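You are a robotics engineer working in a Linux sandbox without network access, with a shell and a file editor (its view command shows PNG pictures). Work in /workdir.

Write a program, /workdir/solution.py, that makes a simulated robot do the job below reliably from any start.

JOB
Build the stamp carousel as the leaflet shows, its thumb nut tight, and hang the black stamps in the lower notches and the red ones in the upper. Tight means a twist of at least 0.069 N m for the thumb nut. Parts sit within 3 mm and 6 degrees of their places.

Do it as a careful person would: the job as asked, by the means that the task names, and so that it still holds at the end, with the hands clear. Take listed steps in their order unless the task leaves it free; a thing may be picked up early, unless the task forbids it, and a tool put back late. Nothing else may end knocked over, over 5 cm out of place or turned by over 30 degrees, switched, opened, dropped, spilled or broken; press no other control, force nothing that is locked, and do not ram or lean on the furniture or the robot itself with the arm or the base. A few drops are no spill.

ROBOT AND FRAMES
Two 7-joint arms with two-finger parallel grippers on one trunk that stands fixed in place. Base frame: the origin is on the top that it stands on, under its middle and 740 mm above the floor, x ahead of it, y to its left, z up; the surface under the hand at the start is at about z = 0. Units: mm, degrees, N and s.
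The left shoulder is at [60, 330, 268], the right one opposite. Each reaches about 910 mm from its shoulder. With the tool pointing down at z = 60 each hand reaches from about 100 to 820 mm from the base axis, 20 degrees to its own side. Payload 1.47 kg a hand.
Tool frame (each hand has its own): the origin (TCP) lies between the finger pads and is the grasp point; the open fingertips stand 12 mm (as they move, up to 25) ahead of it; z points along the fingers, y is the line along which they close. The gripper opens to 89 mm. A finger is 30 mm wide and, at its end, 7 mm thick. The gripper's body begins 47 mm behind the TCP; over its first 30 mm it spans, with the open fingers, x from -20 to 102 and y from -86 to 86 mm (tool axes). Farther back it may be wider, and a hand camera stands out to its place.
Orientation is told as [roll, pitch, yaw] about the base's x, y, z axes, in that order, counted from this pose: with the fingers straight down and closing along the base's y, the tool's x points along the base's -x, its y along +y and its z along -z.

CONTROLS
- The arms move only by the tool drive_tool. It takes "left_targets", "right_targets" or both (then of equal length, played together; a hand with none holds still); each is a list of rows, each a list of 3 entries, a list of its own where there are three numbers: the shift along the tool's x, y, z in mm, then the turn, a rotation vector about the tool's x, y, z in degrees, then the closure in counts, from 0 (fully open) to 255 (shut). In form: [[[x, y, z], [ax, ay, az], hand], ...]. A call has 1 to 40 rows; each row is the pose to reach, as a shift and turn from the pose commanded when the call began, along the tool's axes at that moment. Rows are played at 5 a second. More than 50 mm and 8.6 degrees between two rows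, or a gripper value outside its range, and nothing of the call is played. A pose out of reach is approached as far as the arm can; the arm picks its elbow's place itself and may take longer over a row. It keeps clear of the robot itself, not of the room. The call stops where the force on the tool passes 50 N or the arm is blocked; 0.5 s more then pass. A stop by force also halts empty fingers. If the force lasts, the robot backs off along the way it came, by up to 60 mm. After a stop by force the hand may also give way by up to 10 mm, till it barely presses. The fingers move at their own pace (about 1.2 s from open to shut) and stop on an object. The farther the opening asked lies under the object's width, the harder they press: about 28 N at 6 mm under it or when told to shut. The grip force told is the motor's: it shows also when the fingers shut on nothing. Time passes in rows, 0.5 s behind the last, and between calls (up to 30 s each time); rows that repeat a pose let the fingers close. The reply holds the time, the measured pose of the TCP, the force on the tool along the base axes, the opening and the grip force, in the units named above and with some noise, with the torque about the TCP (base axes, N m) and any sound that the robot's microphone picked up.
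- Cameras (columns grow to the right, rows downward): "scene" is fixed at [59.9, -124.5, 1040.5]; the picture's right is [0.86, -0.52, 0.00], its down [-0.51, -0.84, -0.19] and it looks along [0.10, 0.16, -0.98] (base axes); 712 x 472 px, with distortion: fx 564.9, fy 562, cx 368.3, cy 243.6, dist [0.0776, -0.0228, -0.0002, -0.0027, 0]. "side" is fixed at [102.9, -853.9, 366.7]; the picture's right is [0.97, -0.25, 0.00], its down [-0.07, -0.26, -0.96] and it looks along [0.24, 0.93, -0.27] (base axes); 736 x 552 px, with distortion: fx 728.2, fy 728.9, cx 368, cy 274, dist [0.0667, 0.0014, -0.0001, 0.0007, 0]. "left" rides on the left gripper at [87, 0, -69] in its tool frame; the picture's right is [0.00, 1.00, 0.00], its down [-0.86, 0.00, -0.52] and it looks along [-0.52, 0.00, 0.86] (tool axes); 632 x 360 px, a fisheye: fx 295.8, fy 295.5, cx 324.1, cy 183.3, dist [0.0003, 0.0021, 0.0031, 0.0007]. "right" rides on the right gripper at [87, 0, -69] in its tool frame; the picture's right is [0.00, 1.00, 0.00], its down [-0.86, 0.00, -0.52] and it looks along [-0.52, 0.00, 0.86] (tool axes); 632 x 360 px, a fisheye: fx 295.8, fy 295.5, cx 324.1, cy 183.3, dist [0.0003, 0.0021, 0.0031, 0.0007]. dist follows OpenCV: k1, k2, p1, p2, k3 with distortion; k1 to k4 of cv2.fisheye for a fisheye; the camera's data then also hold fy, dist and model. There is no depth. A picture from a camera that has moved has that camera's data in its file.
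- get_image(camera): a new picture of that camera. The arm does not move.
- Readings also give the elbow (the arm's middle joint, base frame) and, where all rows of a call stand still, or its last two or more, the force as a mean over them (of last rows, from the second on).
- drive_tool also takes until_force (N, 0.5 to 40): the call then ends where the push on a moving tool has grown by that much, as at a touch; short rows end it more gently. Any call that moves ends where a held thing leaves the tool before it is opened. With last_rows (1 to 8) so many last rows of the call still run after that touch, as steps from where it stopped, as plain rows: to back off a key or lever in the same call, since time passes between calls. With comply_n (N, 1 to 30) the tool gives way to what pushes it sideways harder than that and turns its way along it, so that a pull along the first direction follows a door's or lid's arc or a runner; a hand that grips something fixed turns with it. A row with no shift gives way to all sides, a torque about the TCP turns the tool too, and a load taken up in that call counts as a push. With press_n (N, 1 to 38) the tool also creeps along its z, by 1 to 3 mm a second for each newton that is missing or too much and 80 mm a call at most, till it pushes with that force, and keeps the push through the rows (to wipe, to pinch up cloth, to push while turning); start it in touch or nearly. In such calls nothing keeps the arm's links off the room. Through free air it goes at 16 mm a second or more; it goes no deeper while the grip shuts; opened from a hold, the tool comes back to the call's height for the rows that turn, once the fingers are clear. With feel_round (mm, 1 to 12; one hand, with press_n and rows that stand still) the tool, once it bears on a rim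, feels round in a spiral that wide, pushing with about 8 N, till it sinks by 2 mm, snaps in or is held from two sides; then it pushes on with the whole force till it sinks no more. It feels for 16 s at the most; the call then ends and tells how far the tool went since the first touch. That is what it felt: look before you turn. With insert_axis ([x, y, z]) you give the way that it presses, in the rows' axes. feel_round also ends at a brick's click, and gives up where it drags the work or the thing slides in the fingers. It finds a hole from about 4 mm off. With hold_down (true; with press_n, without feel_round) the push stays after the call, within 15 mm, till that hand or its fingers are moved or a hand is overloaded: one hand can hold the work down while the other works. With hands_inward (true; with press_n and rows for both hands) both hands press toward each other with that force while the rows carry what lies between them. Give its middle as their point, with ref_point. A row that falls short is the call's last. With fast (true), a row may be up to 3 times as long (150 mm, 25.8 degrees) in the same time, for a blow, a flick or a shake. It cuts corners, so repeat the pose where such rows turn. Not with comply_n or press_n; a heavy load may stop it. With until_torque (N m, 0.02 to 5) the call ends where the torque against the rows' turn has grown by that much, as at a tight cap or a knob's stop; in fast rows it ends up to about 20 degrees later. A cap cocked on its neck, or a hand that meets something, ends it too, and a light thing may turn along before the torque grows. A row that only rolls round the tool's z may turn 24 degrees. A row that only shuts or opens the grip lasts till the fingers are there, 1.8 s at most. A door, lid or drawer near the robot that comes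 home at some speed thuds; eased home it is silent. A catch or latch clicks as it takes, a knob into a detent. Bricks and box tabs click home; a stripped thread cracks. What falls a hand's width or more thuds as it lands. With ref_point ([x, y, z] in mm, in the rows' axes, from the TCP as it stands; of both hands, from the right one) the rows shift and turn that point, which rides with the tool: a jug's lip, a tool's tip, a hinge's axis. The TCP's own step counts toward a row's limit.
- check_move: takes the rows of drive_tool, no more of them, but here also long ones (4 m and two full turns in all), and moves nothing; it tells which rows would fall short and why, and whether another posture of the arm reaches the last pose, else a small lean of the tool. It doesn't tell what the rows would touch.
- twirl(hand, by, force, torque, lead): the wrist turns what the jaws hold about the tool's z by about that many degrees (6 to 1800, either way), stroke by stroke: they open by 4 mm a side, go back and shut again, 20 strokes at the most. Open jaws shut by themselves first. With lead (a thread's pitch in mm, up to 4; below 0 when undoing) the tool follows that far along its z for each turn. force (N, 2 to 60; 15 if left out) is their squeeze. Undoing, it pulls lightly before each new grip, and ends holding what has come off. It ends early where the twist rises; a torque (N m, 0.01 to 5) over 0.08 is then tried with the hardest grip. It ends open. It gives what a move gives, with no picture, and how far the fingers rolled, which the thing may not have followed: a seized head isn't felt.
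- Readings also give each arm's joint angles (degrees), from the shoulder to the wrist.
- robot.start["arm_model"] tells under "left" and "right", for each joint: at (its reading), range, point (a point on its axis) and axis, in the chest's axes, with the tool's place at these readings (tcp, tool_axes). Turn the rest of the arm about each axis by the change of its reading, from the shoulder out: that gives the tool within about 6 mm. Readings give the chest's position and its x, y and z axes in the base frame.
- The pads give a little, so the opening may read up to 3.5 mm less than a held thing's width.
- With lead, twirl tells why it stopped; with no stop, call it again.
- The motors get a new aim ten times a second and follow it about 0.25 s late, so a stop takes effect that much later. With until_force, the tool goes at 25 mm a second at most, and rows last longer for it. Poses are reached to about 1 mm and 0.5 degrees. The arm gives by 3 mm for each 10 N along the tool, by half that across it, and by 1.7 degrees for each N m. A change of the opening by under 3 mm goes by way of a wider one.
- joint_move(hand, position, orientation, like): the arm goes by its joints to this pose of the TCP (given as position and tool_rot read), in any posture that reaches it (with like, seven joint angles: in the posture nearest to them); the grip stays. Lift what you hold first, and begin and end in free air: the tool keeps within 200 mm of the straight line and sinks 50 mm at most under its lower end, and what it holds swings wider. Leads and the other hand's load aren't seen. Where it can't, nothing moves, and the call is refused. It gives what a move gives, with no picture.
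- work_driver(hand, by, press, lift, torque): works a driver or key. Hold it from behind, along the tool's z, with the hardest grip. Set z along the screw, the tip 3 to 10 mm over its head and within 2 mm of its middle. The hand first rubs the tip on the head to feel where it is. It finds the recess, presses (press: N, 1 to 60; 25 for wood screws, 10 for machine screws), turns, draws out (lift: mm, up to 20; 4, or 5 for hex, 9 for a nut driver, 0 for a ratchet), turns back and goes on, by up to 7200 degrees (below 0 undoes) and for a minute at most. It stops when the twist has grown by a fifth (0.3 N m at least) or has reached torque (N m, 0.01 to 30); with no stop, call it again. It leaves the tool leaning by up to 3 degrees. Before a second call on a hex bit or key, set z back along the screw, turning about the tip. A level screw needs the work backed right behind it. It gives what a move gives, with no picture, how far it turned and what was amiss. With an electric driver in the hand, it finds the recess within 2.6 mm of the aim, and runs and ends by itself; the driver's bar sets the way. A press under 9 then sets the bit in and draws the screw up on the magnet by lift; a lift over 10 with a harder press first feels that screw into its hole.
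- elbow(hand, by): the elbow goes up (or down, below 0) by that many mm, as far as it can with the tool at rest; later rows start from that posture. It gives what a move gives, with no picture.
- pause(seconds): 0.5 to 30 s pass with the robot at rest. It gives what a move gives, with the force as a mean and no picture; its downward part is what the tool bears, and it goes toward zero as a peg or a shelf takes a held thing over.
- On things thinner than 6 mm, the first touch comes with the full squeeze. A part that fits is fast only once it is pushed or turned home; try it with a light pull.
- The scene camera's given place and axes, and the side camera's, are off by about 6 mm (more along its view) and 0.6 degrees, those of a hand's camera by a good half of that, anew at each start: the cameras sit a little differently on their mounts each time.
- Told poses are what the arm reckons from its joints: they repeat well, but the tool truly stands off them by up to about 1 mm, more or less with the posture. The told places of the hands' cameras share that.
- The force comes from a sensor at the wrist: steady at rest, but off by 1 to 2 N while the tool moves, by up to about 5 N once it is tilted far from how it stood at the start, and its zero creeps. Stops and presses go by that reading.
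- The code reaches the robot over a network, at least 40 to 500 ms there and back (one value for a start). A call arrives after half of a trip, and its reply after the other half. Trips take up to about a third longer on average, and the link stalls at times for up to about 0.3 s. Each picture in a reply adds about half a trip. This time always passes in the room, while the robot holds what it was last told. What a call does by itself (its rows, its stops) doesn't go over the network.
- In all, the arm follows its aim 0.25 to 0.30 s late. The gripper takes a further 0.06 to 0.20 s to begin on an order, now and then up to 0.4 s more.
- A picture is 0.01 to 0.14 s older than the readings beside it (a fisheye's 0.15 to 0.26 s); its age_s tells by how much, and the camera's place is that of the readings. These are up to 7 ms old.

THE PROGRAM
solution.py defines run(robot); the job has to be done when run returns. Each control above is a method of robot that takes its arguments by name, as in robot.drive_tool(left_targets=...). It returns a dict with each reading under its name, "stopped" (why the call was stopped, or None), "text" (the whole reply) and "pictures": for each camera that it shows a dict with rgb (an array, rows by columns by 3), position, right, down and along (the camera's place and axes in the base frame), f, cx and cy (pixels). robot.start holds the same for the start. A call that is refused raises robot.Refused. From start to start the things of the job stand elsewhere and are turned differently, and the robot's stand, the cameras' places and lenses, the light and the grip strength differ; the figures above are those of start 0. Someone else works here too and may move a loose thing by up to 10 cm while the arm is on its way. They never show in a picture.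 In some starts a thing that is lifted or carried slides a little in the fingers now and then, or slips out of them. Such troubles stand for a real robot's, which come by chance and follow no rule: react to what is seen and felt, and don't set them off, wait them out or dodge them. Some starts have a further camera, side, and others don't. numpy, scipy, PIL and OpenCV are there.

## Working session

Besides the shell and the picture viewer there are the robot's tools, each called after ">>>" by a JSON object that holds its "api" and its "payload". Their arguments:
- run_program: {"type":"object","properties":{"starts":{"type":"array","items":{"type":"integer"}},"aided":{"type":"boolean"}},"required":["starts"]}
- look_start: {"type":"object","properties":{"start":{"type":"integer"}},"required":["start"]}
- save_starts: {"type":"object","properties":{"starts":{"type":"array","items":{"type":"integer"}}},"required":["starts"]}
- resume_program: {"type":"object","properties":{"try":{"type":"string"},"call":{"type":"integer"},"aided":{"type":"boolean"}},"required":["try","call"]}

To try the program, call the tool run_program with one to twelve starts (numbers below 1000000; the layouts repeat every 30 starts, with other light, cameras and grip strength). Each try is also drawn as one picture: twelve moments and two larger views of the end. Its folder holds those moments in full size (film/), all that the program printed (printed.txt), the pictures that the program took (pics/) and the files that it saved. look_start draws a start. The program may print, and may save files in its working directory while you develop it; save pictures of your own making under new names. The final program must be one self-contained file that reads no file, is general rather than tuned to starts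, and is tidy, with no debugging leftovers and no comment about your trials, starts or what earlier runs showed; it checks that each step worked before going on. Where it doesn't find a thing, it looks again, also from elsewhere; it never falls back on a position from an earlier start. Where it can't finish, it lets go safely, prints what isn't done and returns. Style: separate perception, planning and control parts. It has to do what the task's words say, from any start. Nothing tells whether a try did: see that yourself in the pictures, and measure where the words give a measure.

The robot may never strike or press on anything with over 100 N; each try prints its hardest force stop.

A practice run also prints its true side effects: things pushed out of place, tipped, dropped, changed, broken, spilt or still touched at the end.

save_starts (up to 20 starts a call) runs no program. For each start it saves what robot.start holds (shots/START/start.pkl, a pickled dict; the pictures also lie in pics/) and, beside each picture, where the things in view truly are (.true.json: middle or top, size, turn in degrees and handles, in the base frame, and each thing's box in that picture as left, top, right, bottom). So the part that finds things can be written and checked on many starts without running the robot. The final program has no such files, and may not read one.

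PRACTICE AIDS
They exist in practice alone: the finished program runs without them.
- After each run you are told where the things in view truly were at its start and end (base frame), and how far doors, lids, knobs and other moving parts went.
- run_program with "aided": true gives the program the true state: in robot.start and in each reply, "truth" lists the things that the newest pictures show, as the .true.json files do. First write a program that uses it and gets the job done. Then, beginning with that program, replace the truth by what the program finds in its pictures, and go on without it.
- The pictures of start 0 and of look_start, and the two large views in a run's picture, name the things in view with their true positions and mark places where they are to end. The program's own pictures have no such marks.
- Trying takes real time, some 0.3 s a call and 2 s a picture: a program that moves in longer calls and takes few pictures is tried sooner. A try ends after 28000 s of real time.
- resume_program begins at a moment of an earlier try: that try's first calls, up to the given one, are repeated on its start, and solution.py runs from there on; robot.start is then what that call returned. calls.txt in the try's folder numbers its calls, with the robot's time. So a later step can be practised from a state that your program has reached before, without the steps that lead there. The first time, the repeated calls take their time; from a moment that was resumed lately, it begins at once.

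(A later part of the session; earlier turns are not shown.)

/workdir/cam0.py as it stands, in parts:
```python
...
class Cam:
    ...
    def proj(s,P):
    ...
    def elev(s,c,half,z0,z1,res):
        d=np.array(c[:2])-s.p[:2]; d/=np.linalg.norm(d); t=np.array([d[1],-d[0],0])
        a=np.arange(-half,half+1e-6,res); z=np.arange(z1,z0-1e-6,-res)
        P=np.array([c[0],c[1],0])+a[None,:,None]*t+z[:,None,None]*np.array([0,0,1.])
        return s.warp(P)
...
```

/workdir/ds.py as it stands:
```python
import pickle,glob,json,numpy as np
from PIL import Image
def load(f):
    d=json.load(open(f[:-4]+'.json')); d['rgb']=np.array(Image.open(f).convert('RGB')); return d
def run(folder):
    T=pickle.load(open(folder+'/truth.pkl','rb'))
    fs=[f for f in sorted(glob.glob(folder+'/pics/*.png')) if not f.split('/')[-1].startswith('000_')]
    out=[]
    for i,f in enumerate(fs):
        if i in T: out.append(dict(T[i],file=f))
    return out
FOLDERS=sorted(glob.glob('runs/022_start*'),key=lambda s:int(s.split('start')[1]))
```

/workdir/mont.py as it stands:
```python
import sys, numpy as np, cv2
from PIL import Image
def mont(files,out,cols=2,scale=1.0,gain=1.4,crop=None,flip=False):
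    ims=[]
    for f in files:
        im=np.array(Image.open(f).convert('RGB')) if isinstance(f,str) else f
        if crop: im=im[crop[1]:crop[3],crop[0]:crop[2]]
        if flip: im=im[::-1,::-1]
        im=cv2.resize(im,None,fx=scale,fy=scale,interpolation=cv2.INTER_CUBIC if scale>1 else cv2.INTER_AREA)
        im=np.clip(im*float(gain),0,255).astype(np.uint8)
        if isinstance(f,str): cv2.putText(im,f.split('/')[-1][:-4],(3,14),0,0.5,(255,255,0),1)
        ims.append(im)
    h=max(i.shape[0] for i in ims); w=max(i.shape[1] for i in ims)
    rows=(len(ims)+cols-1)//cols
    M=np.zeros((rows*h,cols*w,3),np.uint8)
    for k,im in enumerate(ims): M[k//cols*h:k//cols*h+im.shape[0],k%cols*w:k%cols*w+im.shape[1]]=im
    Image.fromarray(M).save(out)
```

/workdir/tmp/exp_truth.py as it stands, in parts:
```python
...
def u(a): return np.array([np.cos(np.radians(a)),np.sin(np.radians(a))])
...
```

View /workdir/tmp/m.png

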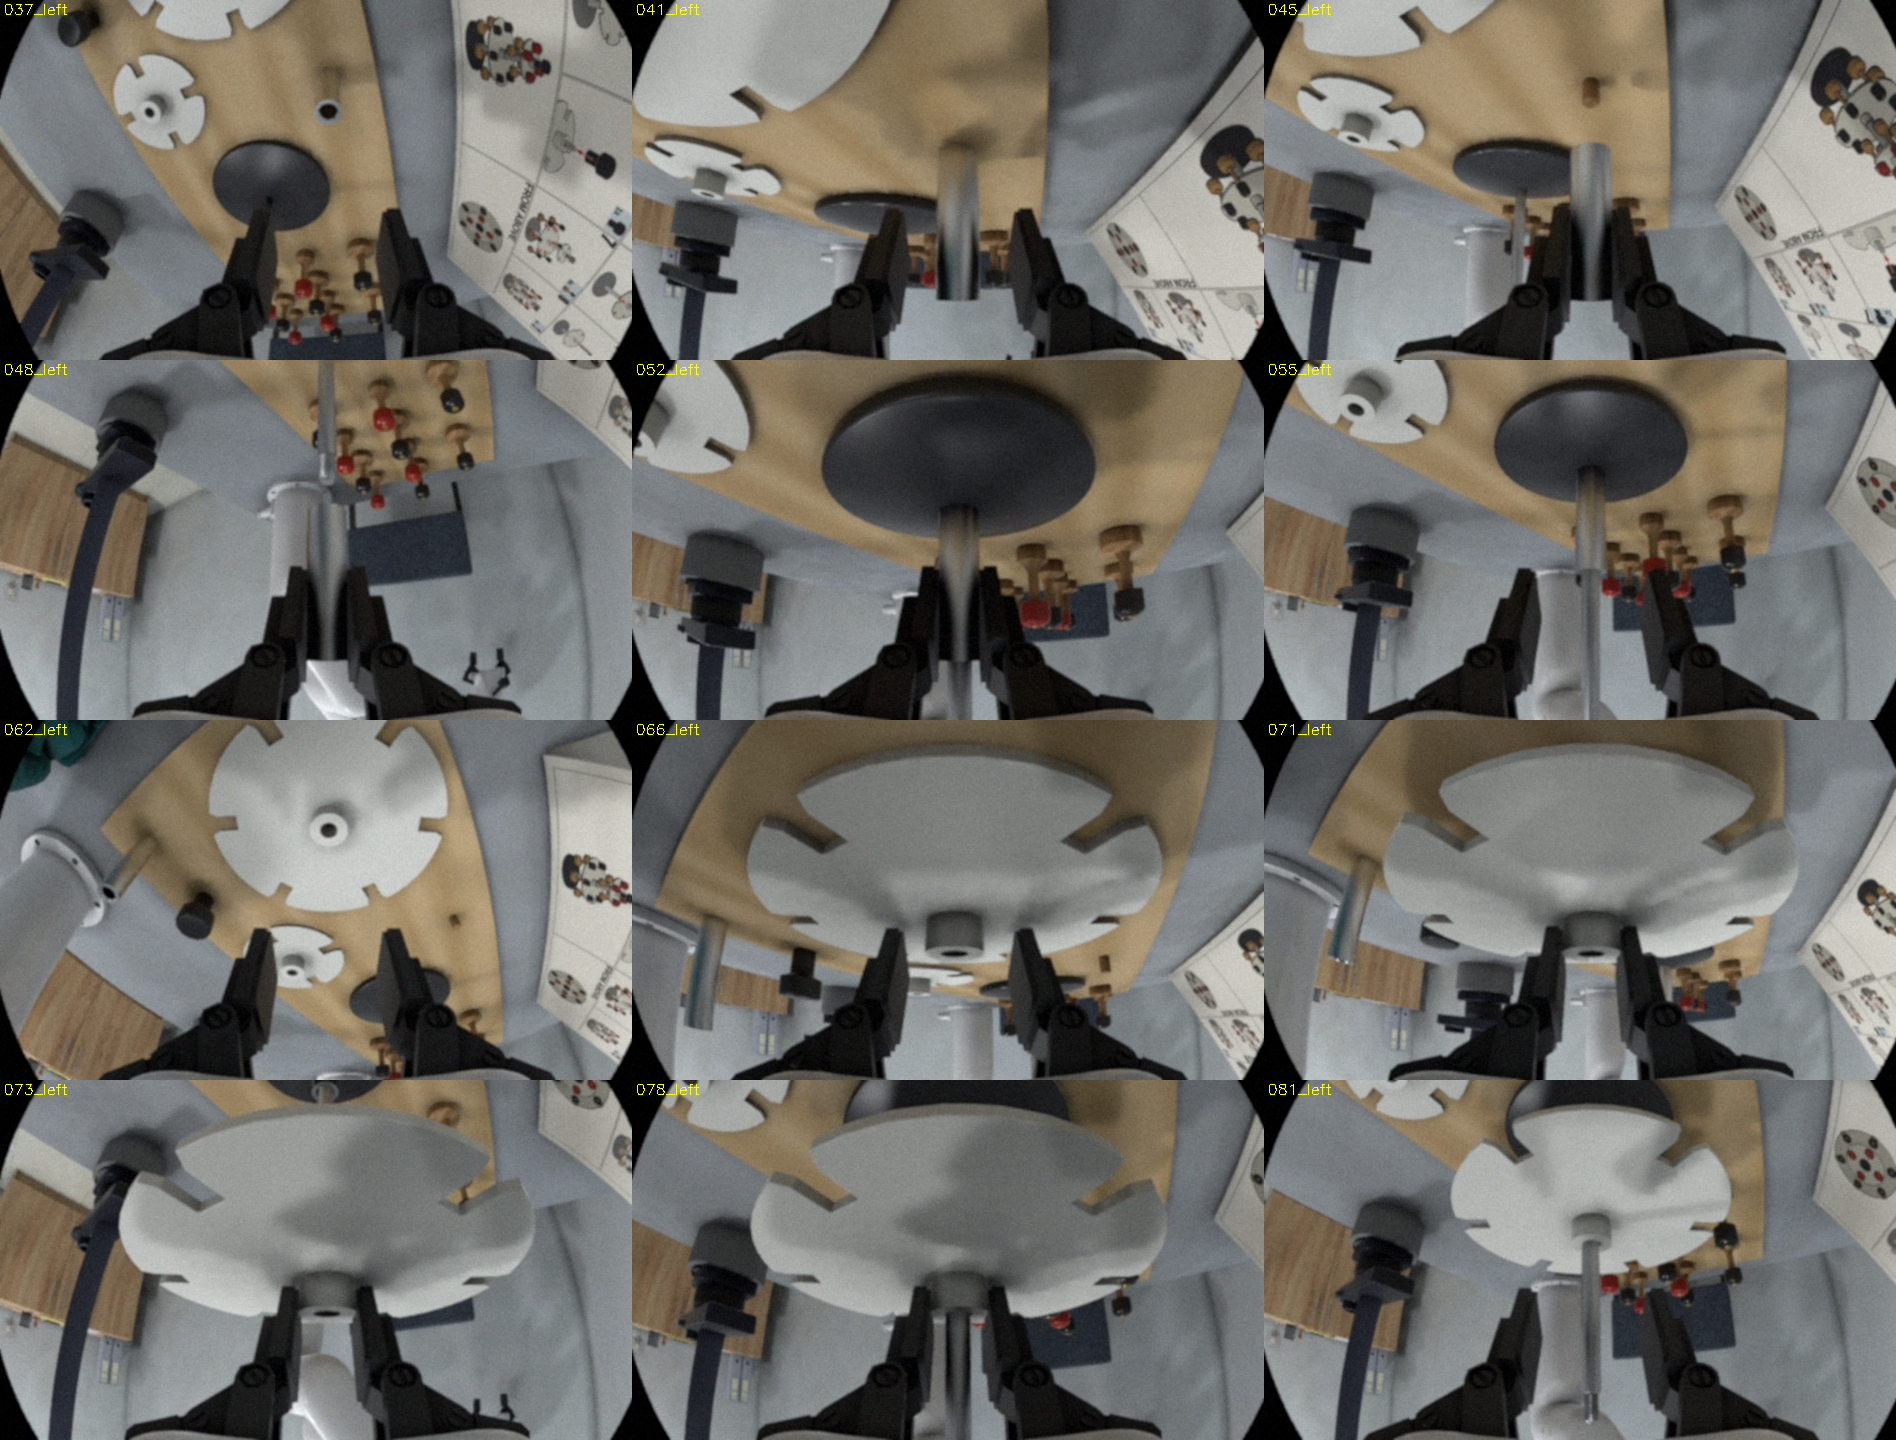

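View /workdir/tmp/m2.png

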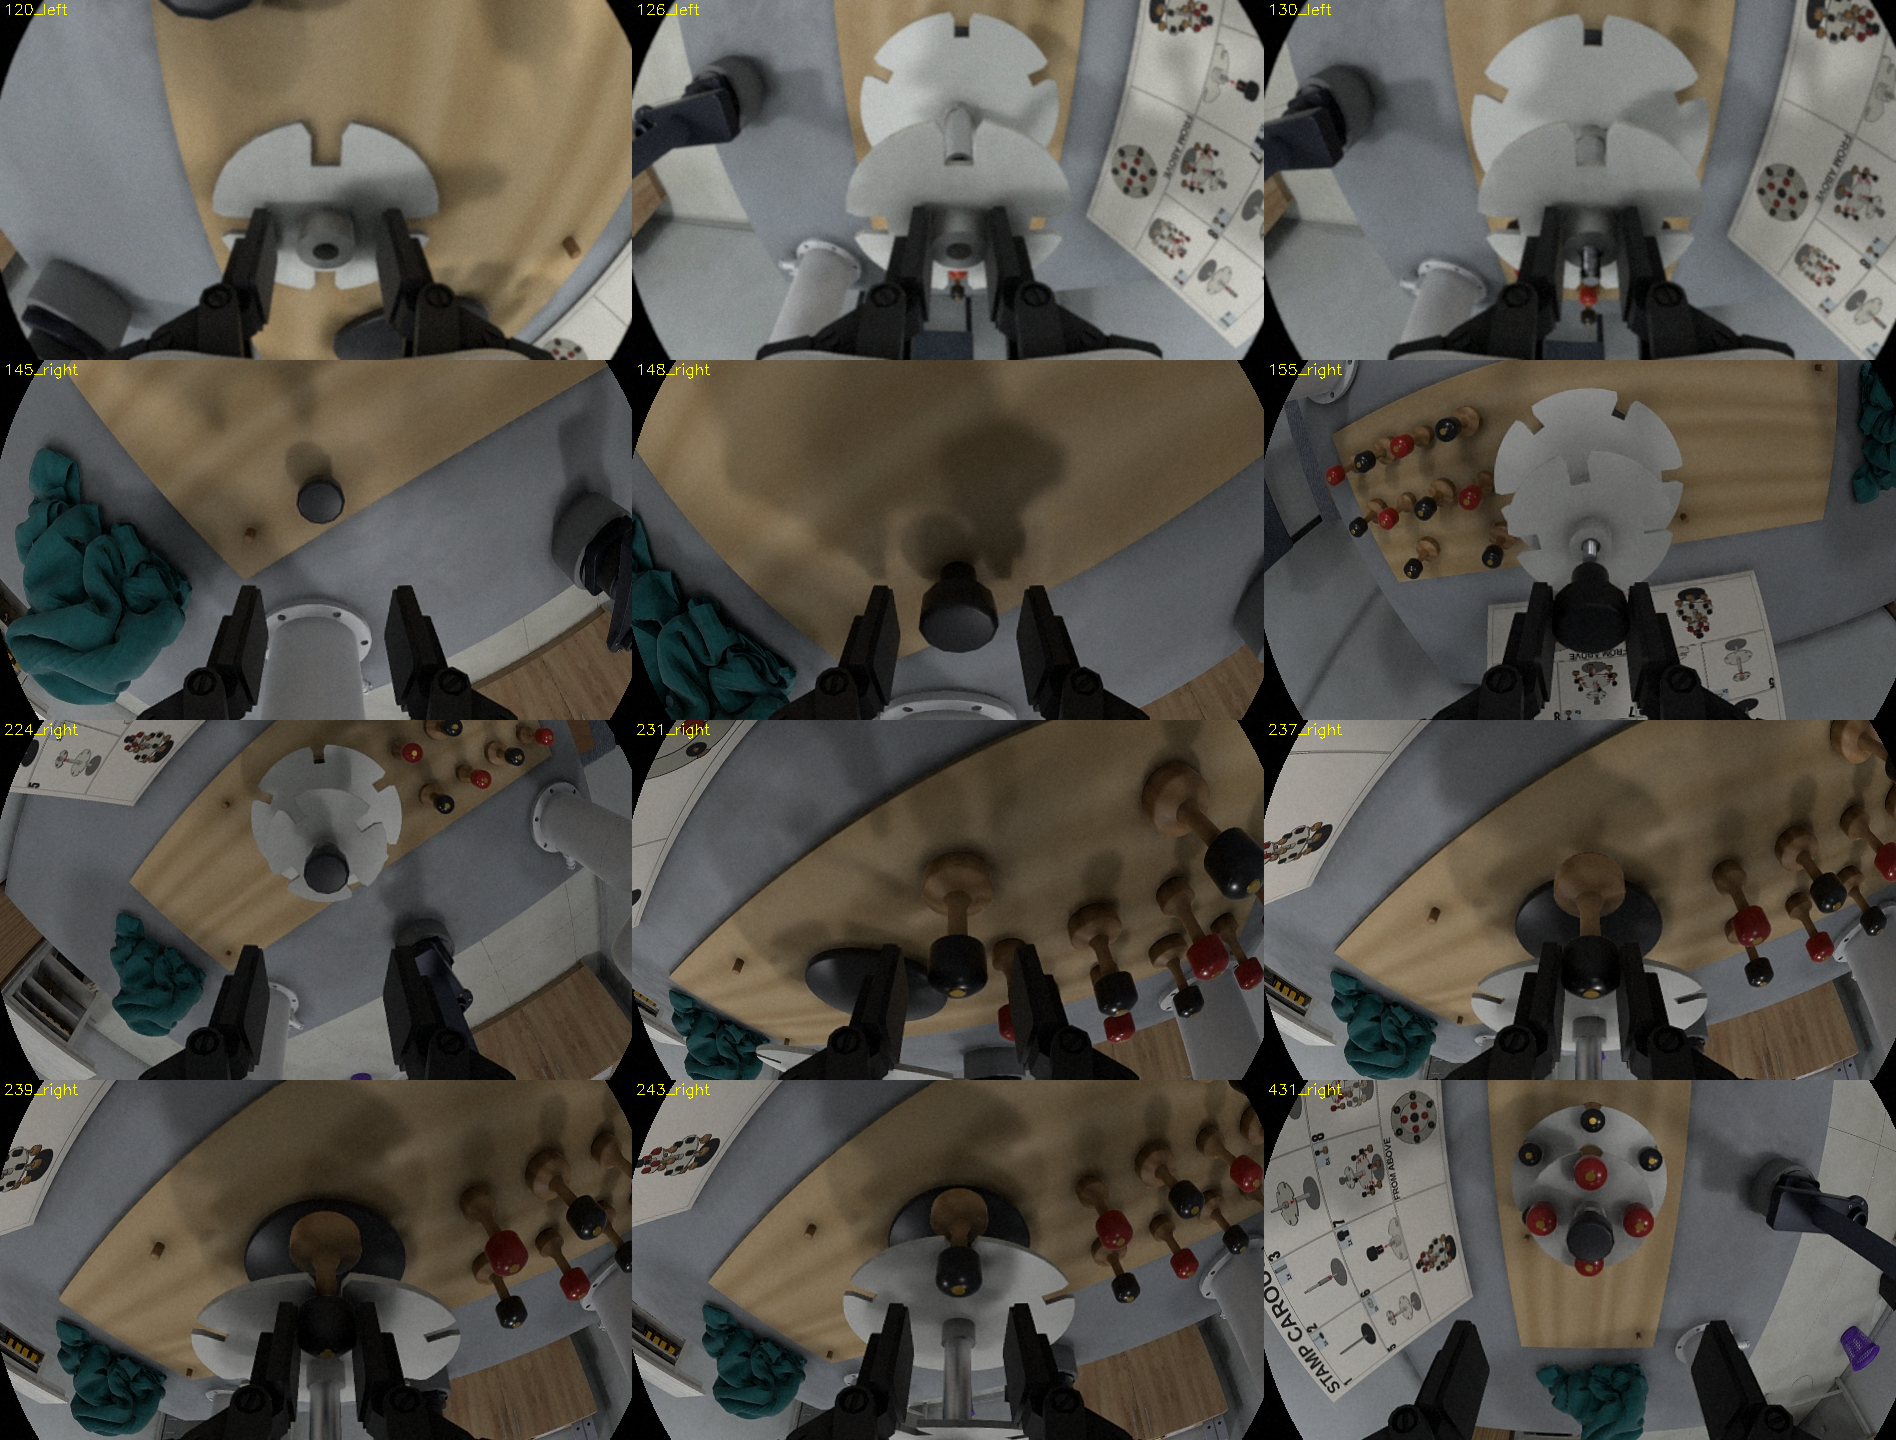

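```bash
cd /workdir && grep -h -H "MOVED\|LOST\|QUIT\|GONE" runs/022_start*/log.txt | cut -c1-260 | sed 's/runs.022_//' ; for d in runs/022_start*; do grep -h "^\[('carou" $d/log.txt | cut -c1-330; done; grep -n -A12 "bottom at" runs/022_start22/log.txt | grep "bottom\|INHAND\|>>" | cut -c1-250
```

```text
start11/log.txt:   MOVED (grasp) black {'name': 'black rubber stamp', 'centre': [255.0, -114.0, 41.0], 'size': [36.0, 36.0, 66.0], 'yaw': -85.0, 'tilt': 0, 'foot_top_z': [8.0, 74.0]}
start11/log.txt:   MOVED (look) black {'name': 'black rubber stamp', 'centre': [255.0, -114.0, 41.0], 'size': [36.0, 36.0, 66.0], 'yaw': -85.0, 'tilt': 0, 'foot_top_z': [8.0, 74.0]} 39.698866482558415
start11/log.txt:   INHAND closed black GONE
start11/log.txt:   INHAND lifted black GONE
start11/log.txt:   INHAND hover black GONE
start11/log.txt:   LOST [('black rub', [255.0, -114.0, 41.0], 0), ('black rub', [225.0, -260.0, 41.0], 0), ('black rub', [300.0, -200.0, 41.0], 0), ('black rub', [300.0, -320.0, 41.0], 0), ('black rub', [358.0, -48.0, 82.0], 0), ('black rub', [375.0, 
start12/log.txt:   MOVED (grasp) nut {'name': 'thumb nut', 'centre': [271.0, 178.0, 22.0], 'size': [32.0, 32.0, 35.0], 'yaw': -110.0, 'tilt': 72, 'foot_top_z': [-5.0, 49.0]}
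start12/log.txt:   MOVED (look) nut {'name': 'thumb nut', 'centre': [271.0, 178.0, 22.0], 'size': [32.0, 32.0, 35.0], 'yaw': -110.0, 'tilt': 72, 'foot_top_z': [-5.0, 49.0]} 78.23042886243178
start22/log.txt:   MOVED (grasp) large {'name': 'large notched disc', 'centre': [334.0, 253.0, 17.0], 'size': [165.0, 166.0, 18.0], 'yaw': -90.0, 'tilt': 0, 'foot_top_z': [8.0, 26.0]}
start22/log.txt:   MOVED (look) large {'name': 'large notched disc', 'centre': [334.0, 253.0, 17.0], 'size': [165.0, 166.0, 18.0], 'yaw': -90.0, 'tilt': 0, 'foot_top_z': [8.0, 26.0]} 29.206163733020468
start22/log.txt:   MOVED (look) nut {'name': 'thumb nut', 'centre': [187.0, 221.0, 26.0], 'size': [32.0, 32.0, 35.0], 'yaw': -91.0, 'tilt': 0, 'foot_top_z': [8.0, 43.0]} 6.561769159989783
start22/log.txt:   MOVED (look) black {'name': 'black rubber stamp', 'centre': [353.0, -141.0, 41.0], 'size': [36.0, 36.0, 66.0], 'yaw': -91.0, 'tilt': 0, 'foot_top_z': [8.0, 74.0]} 4.324672089701392
start22/log.txt:   MOVED (look) black {'name': 'black rubber stamp', 'centre': [277.0, -200.0, 41.0], 'size': [36.0, 36.0, 66.0], 'yaw': -91.0, 'tilt': 0, 'foot_top_z': [8.0, 74.0]} 4.063479528414619
start22/log.txt:   MOVED (look) red {'name': 'red rubber stamp', 'centre': [278.0, -140.0, 41.0], 'size': [26.0, 26.0, 66.0], 'yaw': -91.0, 'tilt': 0, 'foot_top_z': [8.0, 74.0]} 4.102412666159114
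start29/log.txt:   MOVED (grasp) black {'name': 'black rubber stamp', 'centre': [345.0, -201.0, 41.0], 'size': [36.0, 36.0, 66.0], 'yaw': -97.0, 'tilt': 0, 'foot_top_z': [8.0, 74.0]}
start29/log.txt:   MOVED (look) black {'name': 'black rubber stamp', 'centre': [345.0, -201.0, 41.0], 'size': [36.0, 36.0, 66.0], 'yaw': -97.0, 'tilt': 0, 'foot_top_z': [8.0, 74.0]} 68.18357573492314
start29/log.txt:   LOST [('red rubbe', [318.0, -23.0, 165.0], 0), ('red rubbe', [199.0, -231.0, 41.0], 0), ('red rubbe', [279.0, -58.0, 165.0], 0), ('red rubbe', [284.0, 16.0, 165.0], 0)]
start5/log.txt:   LOST [('black rub', [212.0, -140.0, 41.0], 0), ('black rub', [212.0, -260.0, 41.0], 0), ('black rub', [287.0, -200.0, 41.0], 0), ('black rub', [287.0, -320.0, 41.0], 0), ('black rub', [425.0, -116.0, 19.0], 106), ('black rub', [362.0
[('carou', [298.0, -14.0, 107.0], -91.0), ('space', [297.0, -14.0, 59.0], -97.0), ('large', [297.0, -14.0, 100.0], -97.0), ('space', [298.0, -14.0, 142.0], 12.0), ('small', [298.0, -14.0, 183.0], -91.0), ('thumb', [298.0, -14.0, 217.0], -103.0)]
[('carou', [290.0, -18.0, 107.0], -89.0), ('space', [290.0, -18.0, 58.0], -98.0), ('large', [291.0, -18.0, 100.0], -90.0), ('space', [290.0, -18.0, 141.0], 20.0), ('small', [291.0, -18.0, 183.0], -89.0), ('thumb', [290.0, -18.0, 209.0], 32.0)]
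[('carou', [300.0, -15.0, 107.0], -90.0), ('space', [300.0, -15.0, 59.0], -98.0), ('large', [300.0, -15.0, 100.0], -91.0), ('space', [300.0, -16.0, 142.0], 13.0), ('small', [300.0, -15.0, 183.0], -90.0), ('thumb', [300.0, -15.0, 213.0], -108.0)]
[('carou', [300.0, -15.0, 107.0], -90.0), ('space', [301.0, -15.0, 59.0], -97.0), ('large', [300.0, -16.0, 100.0], -91.0), ('space', [300.0, -16.0, 142.0], 15.0), ('small', [300.0, -15.0, 183.0], -90.0), ('thumb', [313.0, -100.0, 26.0], 84.0)]
[('carou', [281.0, -21.0, 107.0], -89.0), ('space', [281.0, -20.0, 59.0], -99.0), ('large', [281.0, -21.0, 100.0], -89.0), ('space', [281.0, -20.0, 142.0], 21.0), ('small', [280.0, -21.0, 183.0], -89.0), ('thumb', [281.0, -21.0, 212.0], 140.0)]
[('carou', [283.0, -18.0, 107.0], -93.0), ('space', [284.0, -18.0, 59.0], -107.0), ('large', [284.0, -18.0, 101.0], -94.0), ('space', [263.0, 57.0, 98.0], -7.0), ('small', [284.0, -18.0, 119.0], -91.0), ('thumb', [283.0, -18.0, 210.0], 112.0)]
[('carou', [282.0, -21.0, 107.0], -92.0), ('space', [283.0, -21.0, 59.0], -97.0), ('large', [283.0, -21.0, 100.0], -97.0), ('space', [283.0, -21.0, 142.0], 12.0), ('small', [283.0, -21.0, 183.0], -92.0), ('thumb', [282.0, -21.0, 215.0], 5.0)]
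[('carou', [287.0, -16.0, 107.0], -91.0), ('space', [286.0, -16.0, 59.0], -98.0), ('large', [287.0, -16.0, 100.0], -92.0), ('space', [287.0, -15.0, 142.0], 12.0), ('small', [287.0, -16.0, 183.0], -91.0), ('thumb', [287.0, -16.0, 211.0], -96.0)]
[('carou', [297.0, -15.0, 107.0], -91.0), ('space', [296.0, -15.0, 58.0], -99.0), ('large', [297.0, -16.0, 100.0], -92.0), ('space', [297.0, -15.0, 141.0], 10.0), ('small', [297.0, -15.0, 183.0], -91.0), ('thumb', [297.0, -15.0, 209.0], 26.0)]
[('carou', [315.0, -19.0, 107.0], -91.0), ('space', [315.0, -19.0, 58.0], -98.0), ('large', [315.0, -19.0, 100.0], -97.0), ('space', [315.0, -19.0, 141.0], 12.0), ('small', [316.0, -19.0, 183.0], -91.0), ('thumb', [315.0, -19.0, 209.0], -99.0)]
[('carou', [285.0, -16.0, 107.0], -89.0), ('space', [284.0, -16.0, 58.0], -98.0), ('large', [285.0, -16.0, 100.0], -89.0), ('space', [285.0, -16.0, 141.0], 20.0), ('small', [285.0, -16.0, 183.0], -89.0), ('thumb', [285.0, -16.0, 209.0], 26.0)]
[('carou', [318.0, -11.0, 107.0], -88.0), ('space', [318.0, -11.0, 58.0], -97.0), ('large', [318.0, -11.0, 100.0], -89.0), ('space', [319.0, -11.0, 141.0], 20.0), ('small', [319.0, -11.0, 183.0], -88.0), ('thumb', [318.0, -11.0, 209.0], -93.0)]
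32:   bottom at 25.7 seat 26 stopped in row 20 (left hand): the force on the tool changed by as much as was asked; the commanded pose now lies on the row's line, as far along as the tool got
33-   INHAND seated sleeve [ 7.2 -0.1 22.1] 0 16 17.1
58:   bottom at 90.6 seat 91 stopped in row 14 (left hand): the force on the tool changed by as much as was asked; the commanded pose now lies on the row's line, as far along as the tool got
59-   INHAND seated large [10.6 -0.3 23.2] 0 29 23.2
69-   INHAND closed sleeve [ 7.3  0.1 22.4] 0 112 16.8
77:   bottom at 214.0 seat 109 stopped in row 2 (left hand): the force on the tool changed by as much as was asked; the commanded pose now lies on the row's line, as far along as the tool got
79-   >> ['the left tool went since the first touch: [-0.3, 1.8, -1.4]']
81-   >> []
82:   bottom at 212.3 seat 109 stopped in row 1 (left hand): the force on the tool changed by as much as was asked; the commanded pose now lies on the row's line, as far along as the tool got
84-   >> ['the left tool went since the first touch: [1.3, -1.2, 0.0]']
86-   >> []
87:   bottom at 212.3 seat 109 stopped in row 1 (left hand): the force on the tool changed by as much as was asked; the commanded pose now lies on the row's line, as far along as the tool got
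89-   >> ['the left tool went since the first touch: [-6.6, 6.7, -40.5]', 'stopped in row 3 (left hand): it sank and bears again, or is held from two sides; the commanded pose is now the measured one']
90-   INHAND seated sleeve [21.  -0.5 35.8] 4 114 16.8
108:   bottom at 188.0 seat 174 stopped in row 5 (left hand): the force on the tool changed by as much as was asked; the commanded pose now lies on the row's line, as far along as the tool got
110-   >> ['the left tool went since the first touch: [-1.0, 0.3, 0.2]', 'stopped in row 3 (left hand): it sank and bears again, or is held from two sides; the commanded pose is now the measured one']
112:   bottom at 170.0 seat 174 None
113-   INHAND seated small [-0.1  0.2 22.6] 1 359 24.1
137:   bottom at 201.5 seat 200 stopped in row 3 (right hand): the force on the tool changed by as much as was asked; the commanded pose now lies on the row's line, as far along as the tool got
138-   INHAND seated nut [ 0.8 -0.2 29.5] 0 122 31.3
```

```bash
cd /workdir && python -c "
import ds,numpy as np
from mont import mont
from cam0 import Cam
ims=[]
for f in ds.FOLDERS:
    r=ds.run(f); n=0
    for e in r:
        for t in e['truth']:
            if t['tilt']>50:
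                c=Cam(ds.load(e['file'])); u=c.proj(np.array(t['centre'],float)).astype(int)
                if 50<u[0]<580 and 50<u[1]<310 and n<8:
                    n+=1; ims.append(c.rgb[u[1]-50:u[1]+50,u[0]-50:u[0]+50]); print(e['file'],e['tag'],t['name'],t['centre'],t['tilt'],t['yaw'],t['size'])
mont(ims,'tmp/m.png',cols=6,scale=3,gain=1.3)
"
```

```text
runs/022_start5/pics/231_right.png lost black rubber stamp [425.0, -116.0, 19.0] 106 -57.0 [36.0, 36.0, 66.0]
runs/022_start5/pics/232_scene.png lost black rubber stamp [425.0, -116.0, 19.0] 106 -57.0 [36.0, 36.0, 66.0]
runs/022_start5/pics/246_right.png hover black rubber stamp [425.0, -116.0, 19.0] 106 -57.0 [36.0, 36.0, 66.0]
runs/022_start5/pics/248_right.png in black rubber stamp [425.0, -116.0, 19.0] 106 -57.0 [36.0, 36.0, 66.0]
runs/022_start5/pics/252_right.png hung black rubber stamp [425.0, -116.0, 19.0] 106 -57.0 [36.0, 36.0, 66.0]
runs/022_start5/pics/266_right.png hover black rubber stamp [425.0, -116.0, 19.0] 106 -57.0 [36.0, 36.0, 66.0]
runs/022_start5/pics/268_right.png in black rubber stamp [425.0, -116.0, 19.0] 106 -57.0 [36.0, 36.0, 66.0]
runs/022_start5/pics/272_right.png hung black rubber stamp [425.0, -116.0, 19.0] 106 -57.0 [36.0, 36.0, 66.0]
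runs/022_start12/pics/158_right.png pre nut thumb nut [271.0, 178.0, 22.0] 72 -110.0 [32.0, 32.0, 35.0]
runs/022_start12/pics/161_right.png at nut thumb nut [271.0, 178.0, 22.0] 72 -110.0 [32.0, 32.0, 35.0]
runs/022_start12/pics/164_right.png closed thumb nut [271.0, 178.0, 22.0] 72 -109.0 [32.0, 32.0, 35.0]
runs/022_start12/pics/166_right.png lifted thumb nut [271.0, 178.0, 62.0] 72 -109.0 [32.0, 32.0, 35.0]
runs/022_start12/pics/168_right.png hover thumb nut [300.0, -15.0, 236.0] 72 96.0 [32.0, 32.0, 35.0]
runs/022_start12/pics/171_right.png seated thumb nut [301.0, -15.0, 217.0] 72 96.0 [32.0, 32.0, 35.0]
runs/022_start12/pics/256_right.png screwed thumb nut [313.0, -100.0, 26.0] 180 84.0 [32.0, 32.0, 35.0]
runs/022_start12/pics/259_right.png pre black thumb nut [313.0, -100.0, 26.0] 180 84.0 [32.0, 32.0, 35.0]
runs/022_start22/pics/129_left.png pre small spacer sleeve [262.0, 56.0, 98.0] 94 -6.0 [18.0, 18.0, 65.0]
runs/022_start22/pics/157_right.png foot spacer sleeve [263.0, 56.0, 98.0] 94 -7.0 [18.0, 18.0, 65.0]
runs/022_start22/pics/173_right.png hover spacer sleeve [263.0, 56.0, 98.0] 94 -7.0 [18.0, 18.0, 65.0]
runs/022_start22/pics/176_right.png seated spacer sleeve [263.0, 57.0, 98.0] 94 -7.0 [18.0, 18.0, 65.0]
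runs/022_start22/pics/227_right.png screwed spacer sleeve [263.0, 57.0, 98.0] 94 -7.0 [18.0, 18.0, 65.0]
runs/022_start22/pics/230_right.png pre black spacer sleeve [263.0, 57.0, 98.0] 94 -7.0 [18.0, 18.0, 65.0]
runs/022_start22/pics/232_right.png pre black spacer sleeve [263.0, 57.0, 98.0] 94 -7.0 [18.0, 18.0, 65.0]
runs/022_start22/pics/248_right.png hung spacer sleeve [263.0, 56.0, 103.0] 90 -5.0 [18.0, 18.0, 65.0]
```

View /workdir/tmp/m.png

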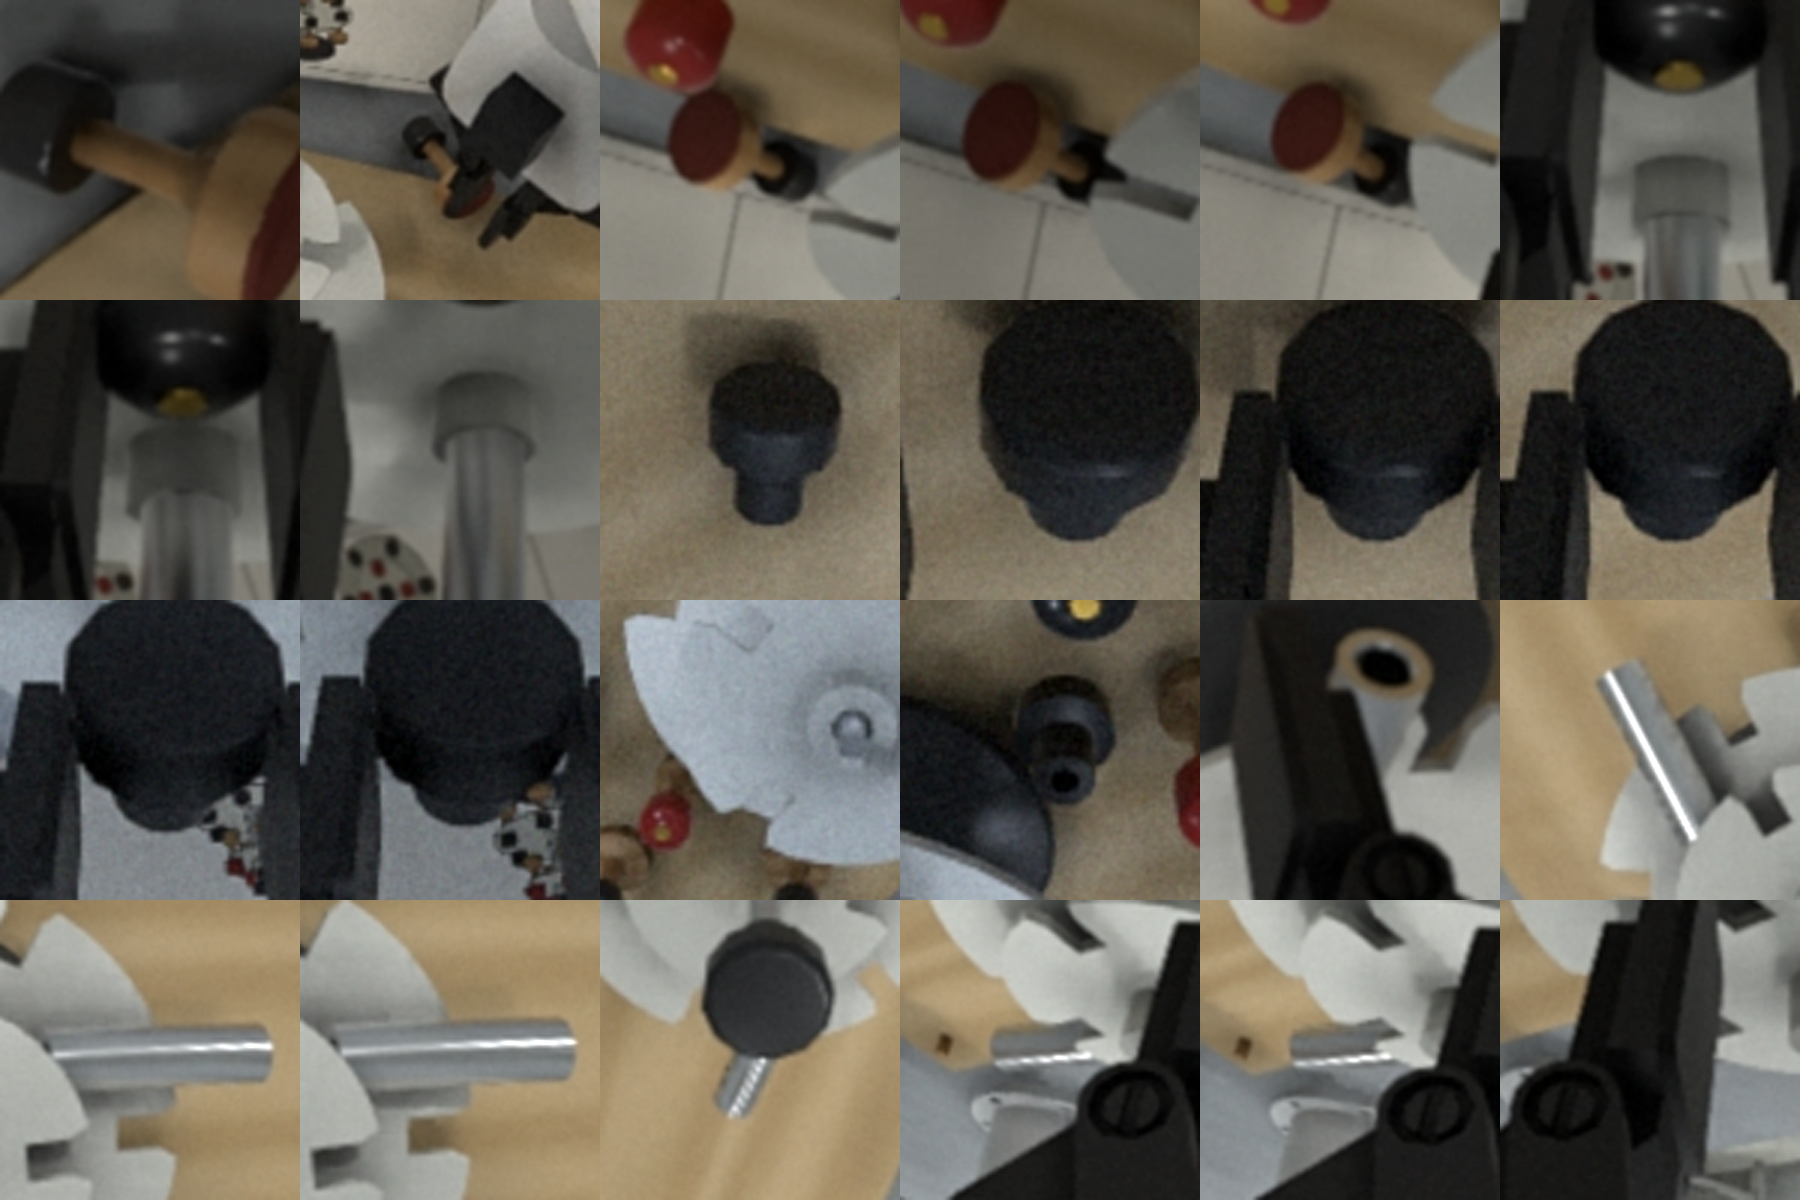

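```bash
cd /workdir
python -c "
import ds,numpy as np,cv2
from mont import mont
from cam0 import Cam
ims=[]
def best(name,half,z0,z1,res,k=2,zc=None):
    c=[]
    for f in ds.FOLDERS:
        r=ds.run(f)
        for e in r:
            if e['cam']=='scene': continue
            import json; d=json.load(open(e['file'][:-4]+'.json')); cam=Cam(d)
            for t in e['truth']:
                if name in t['name'] and t['tilt']==0 and t['foot_top_z'][0]==8:
                    p=np.array(t['centre'],float); p[2]=zc or p[2]; v=p-cam.p; u=cam.proj(p); el=np.degrees(np.arctan2(-v[2],np.hypot(*v[:2])))
                    if 60<u[0]<570 and 60<u[1]<300 and (u[1]<190 or abs(u[0]-324)>150): c.append((np.linalg.norm(v)/10+el,e['file'],p,el,np.linalg.norm(v)))
    c.sort(key=lambda x:x[0]); out=[]
    for x in c[:k*3:3]:
        print(name,x[1:]); im=Cam(ds.load(x[1])).elev(x[2],half,z0,z1,res); im=np.clip(im*(130./im.mean()),0,255).astype(np.uint8)
        for z in range(0,200,10):
            y=int((z1-z-8)/res); cv2.line(im,(0,y),(12,y),(255,255,0)); cv2.putText(im,str(z),(14,y+4),0,.4,(255,255,0))
        for r in range(-70,71,5): x_=int((half+r)/res); cv2.line(im,(x_,0),(x_,14 if r%10==0 else 7),(255,255,0))
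        out.append(im)
    return out
ims=best('black',30,-5,85,.18,2)+best('red',30,-5,85,.18,2)+best('nut',30,-5,85,.18,1)+best('foot',75,-25,65,.18*2.5,1,15)
mont(ims,'tmp/m.png',cols=6,gain=1)
"
```

```text
black ('runs/022_start9/pics/053_left.png', array([ 397., -133.,   41.]), np.float64(9.323545289012598), np.float64(232.0853722232403))
black ('runs/022_start8/pics/053_left.png', array([ 364., -139.,   41.]), np.float64(9.508742529105715), np.float64(230.63219636468799))
red ('runs/022_start9/pics/226_right.png', array([ 249., -198.,   41.]), np.float64(20.200828953799885), np.float64(252.2358221981961))
red ('runs/022_start5/pics/280_right.png', array([ 212., -200.,   41.]), np.float64(19.916816708184367), np.float64(255.68351530749885))
nut ('runs/022_start29/pics/070_left.png', array([192., 217.,  26.]), np.float64(6.28060153962468), np.float64(215.72649350508618))
foot ('runs/022_start7/pics/055_left.png', array([315., -19.,  15.]), np.float64(27.659102532626004), np.float64(136.791556756987))
```

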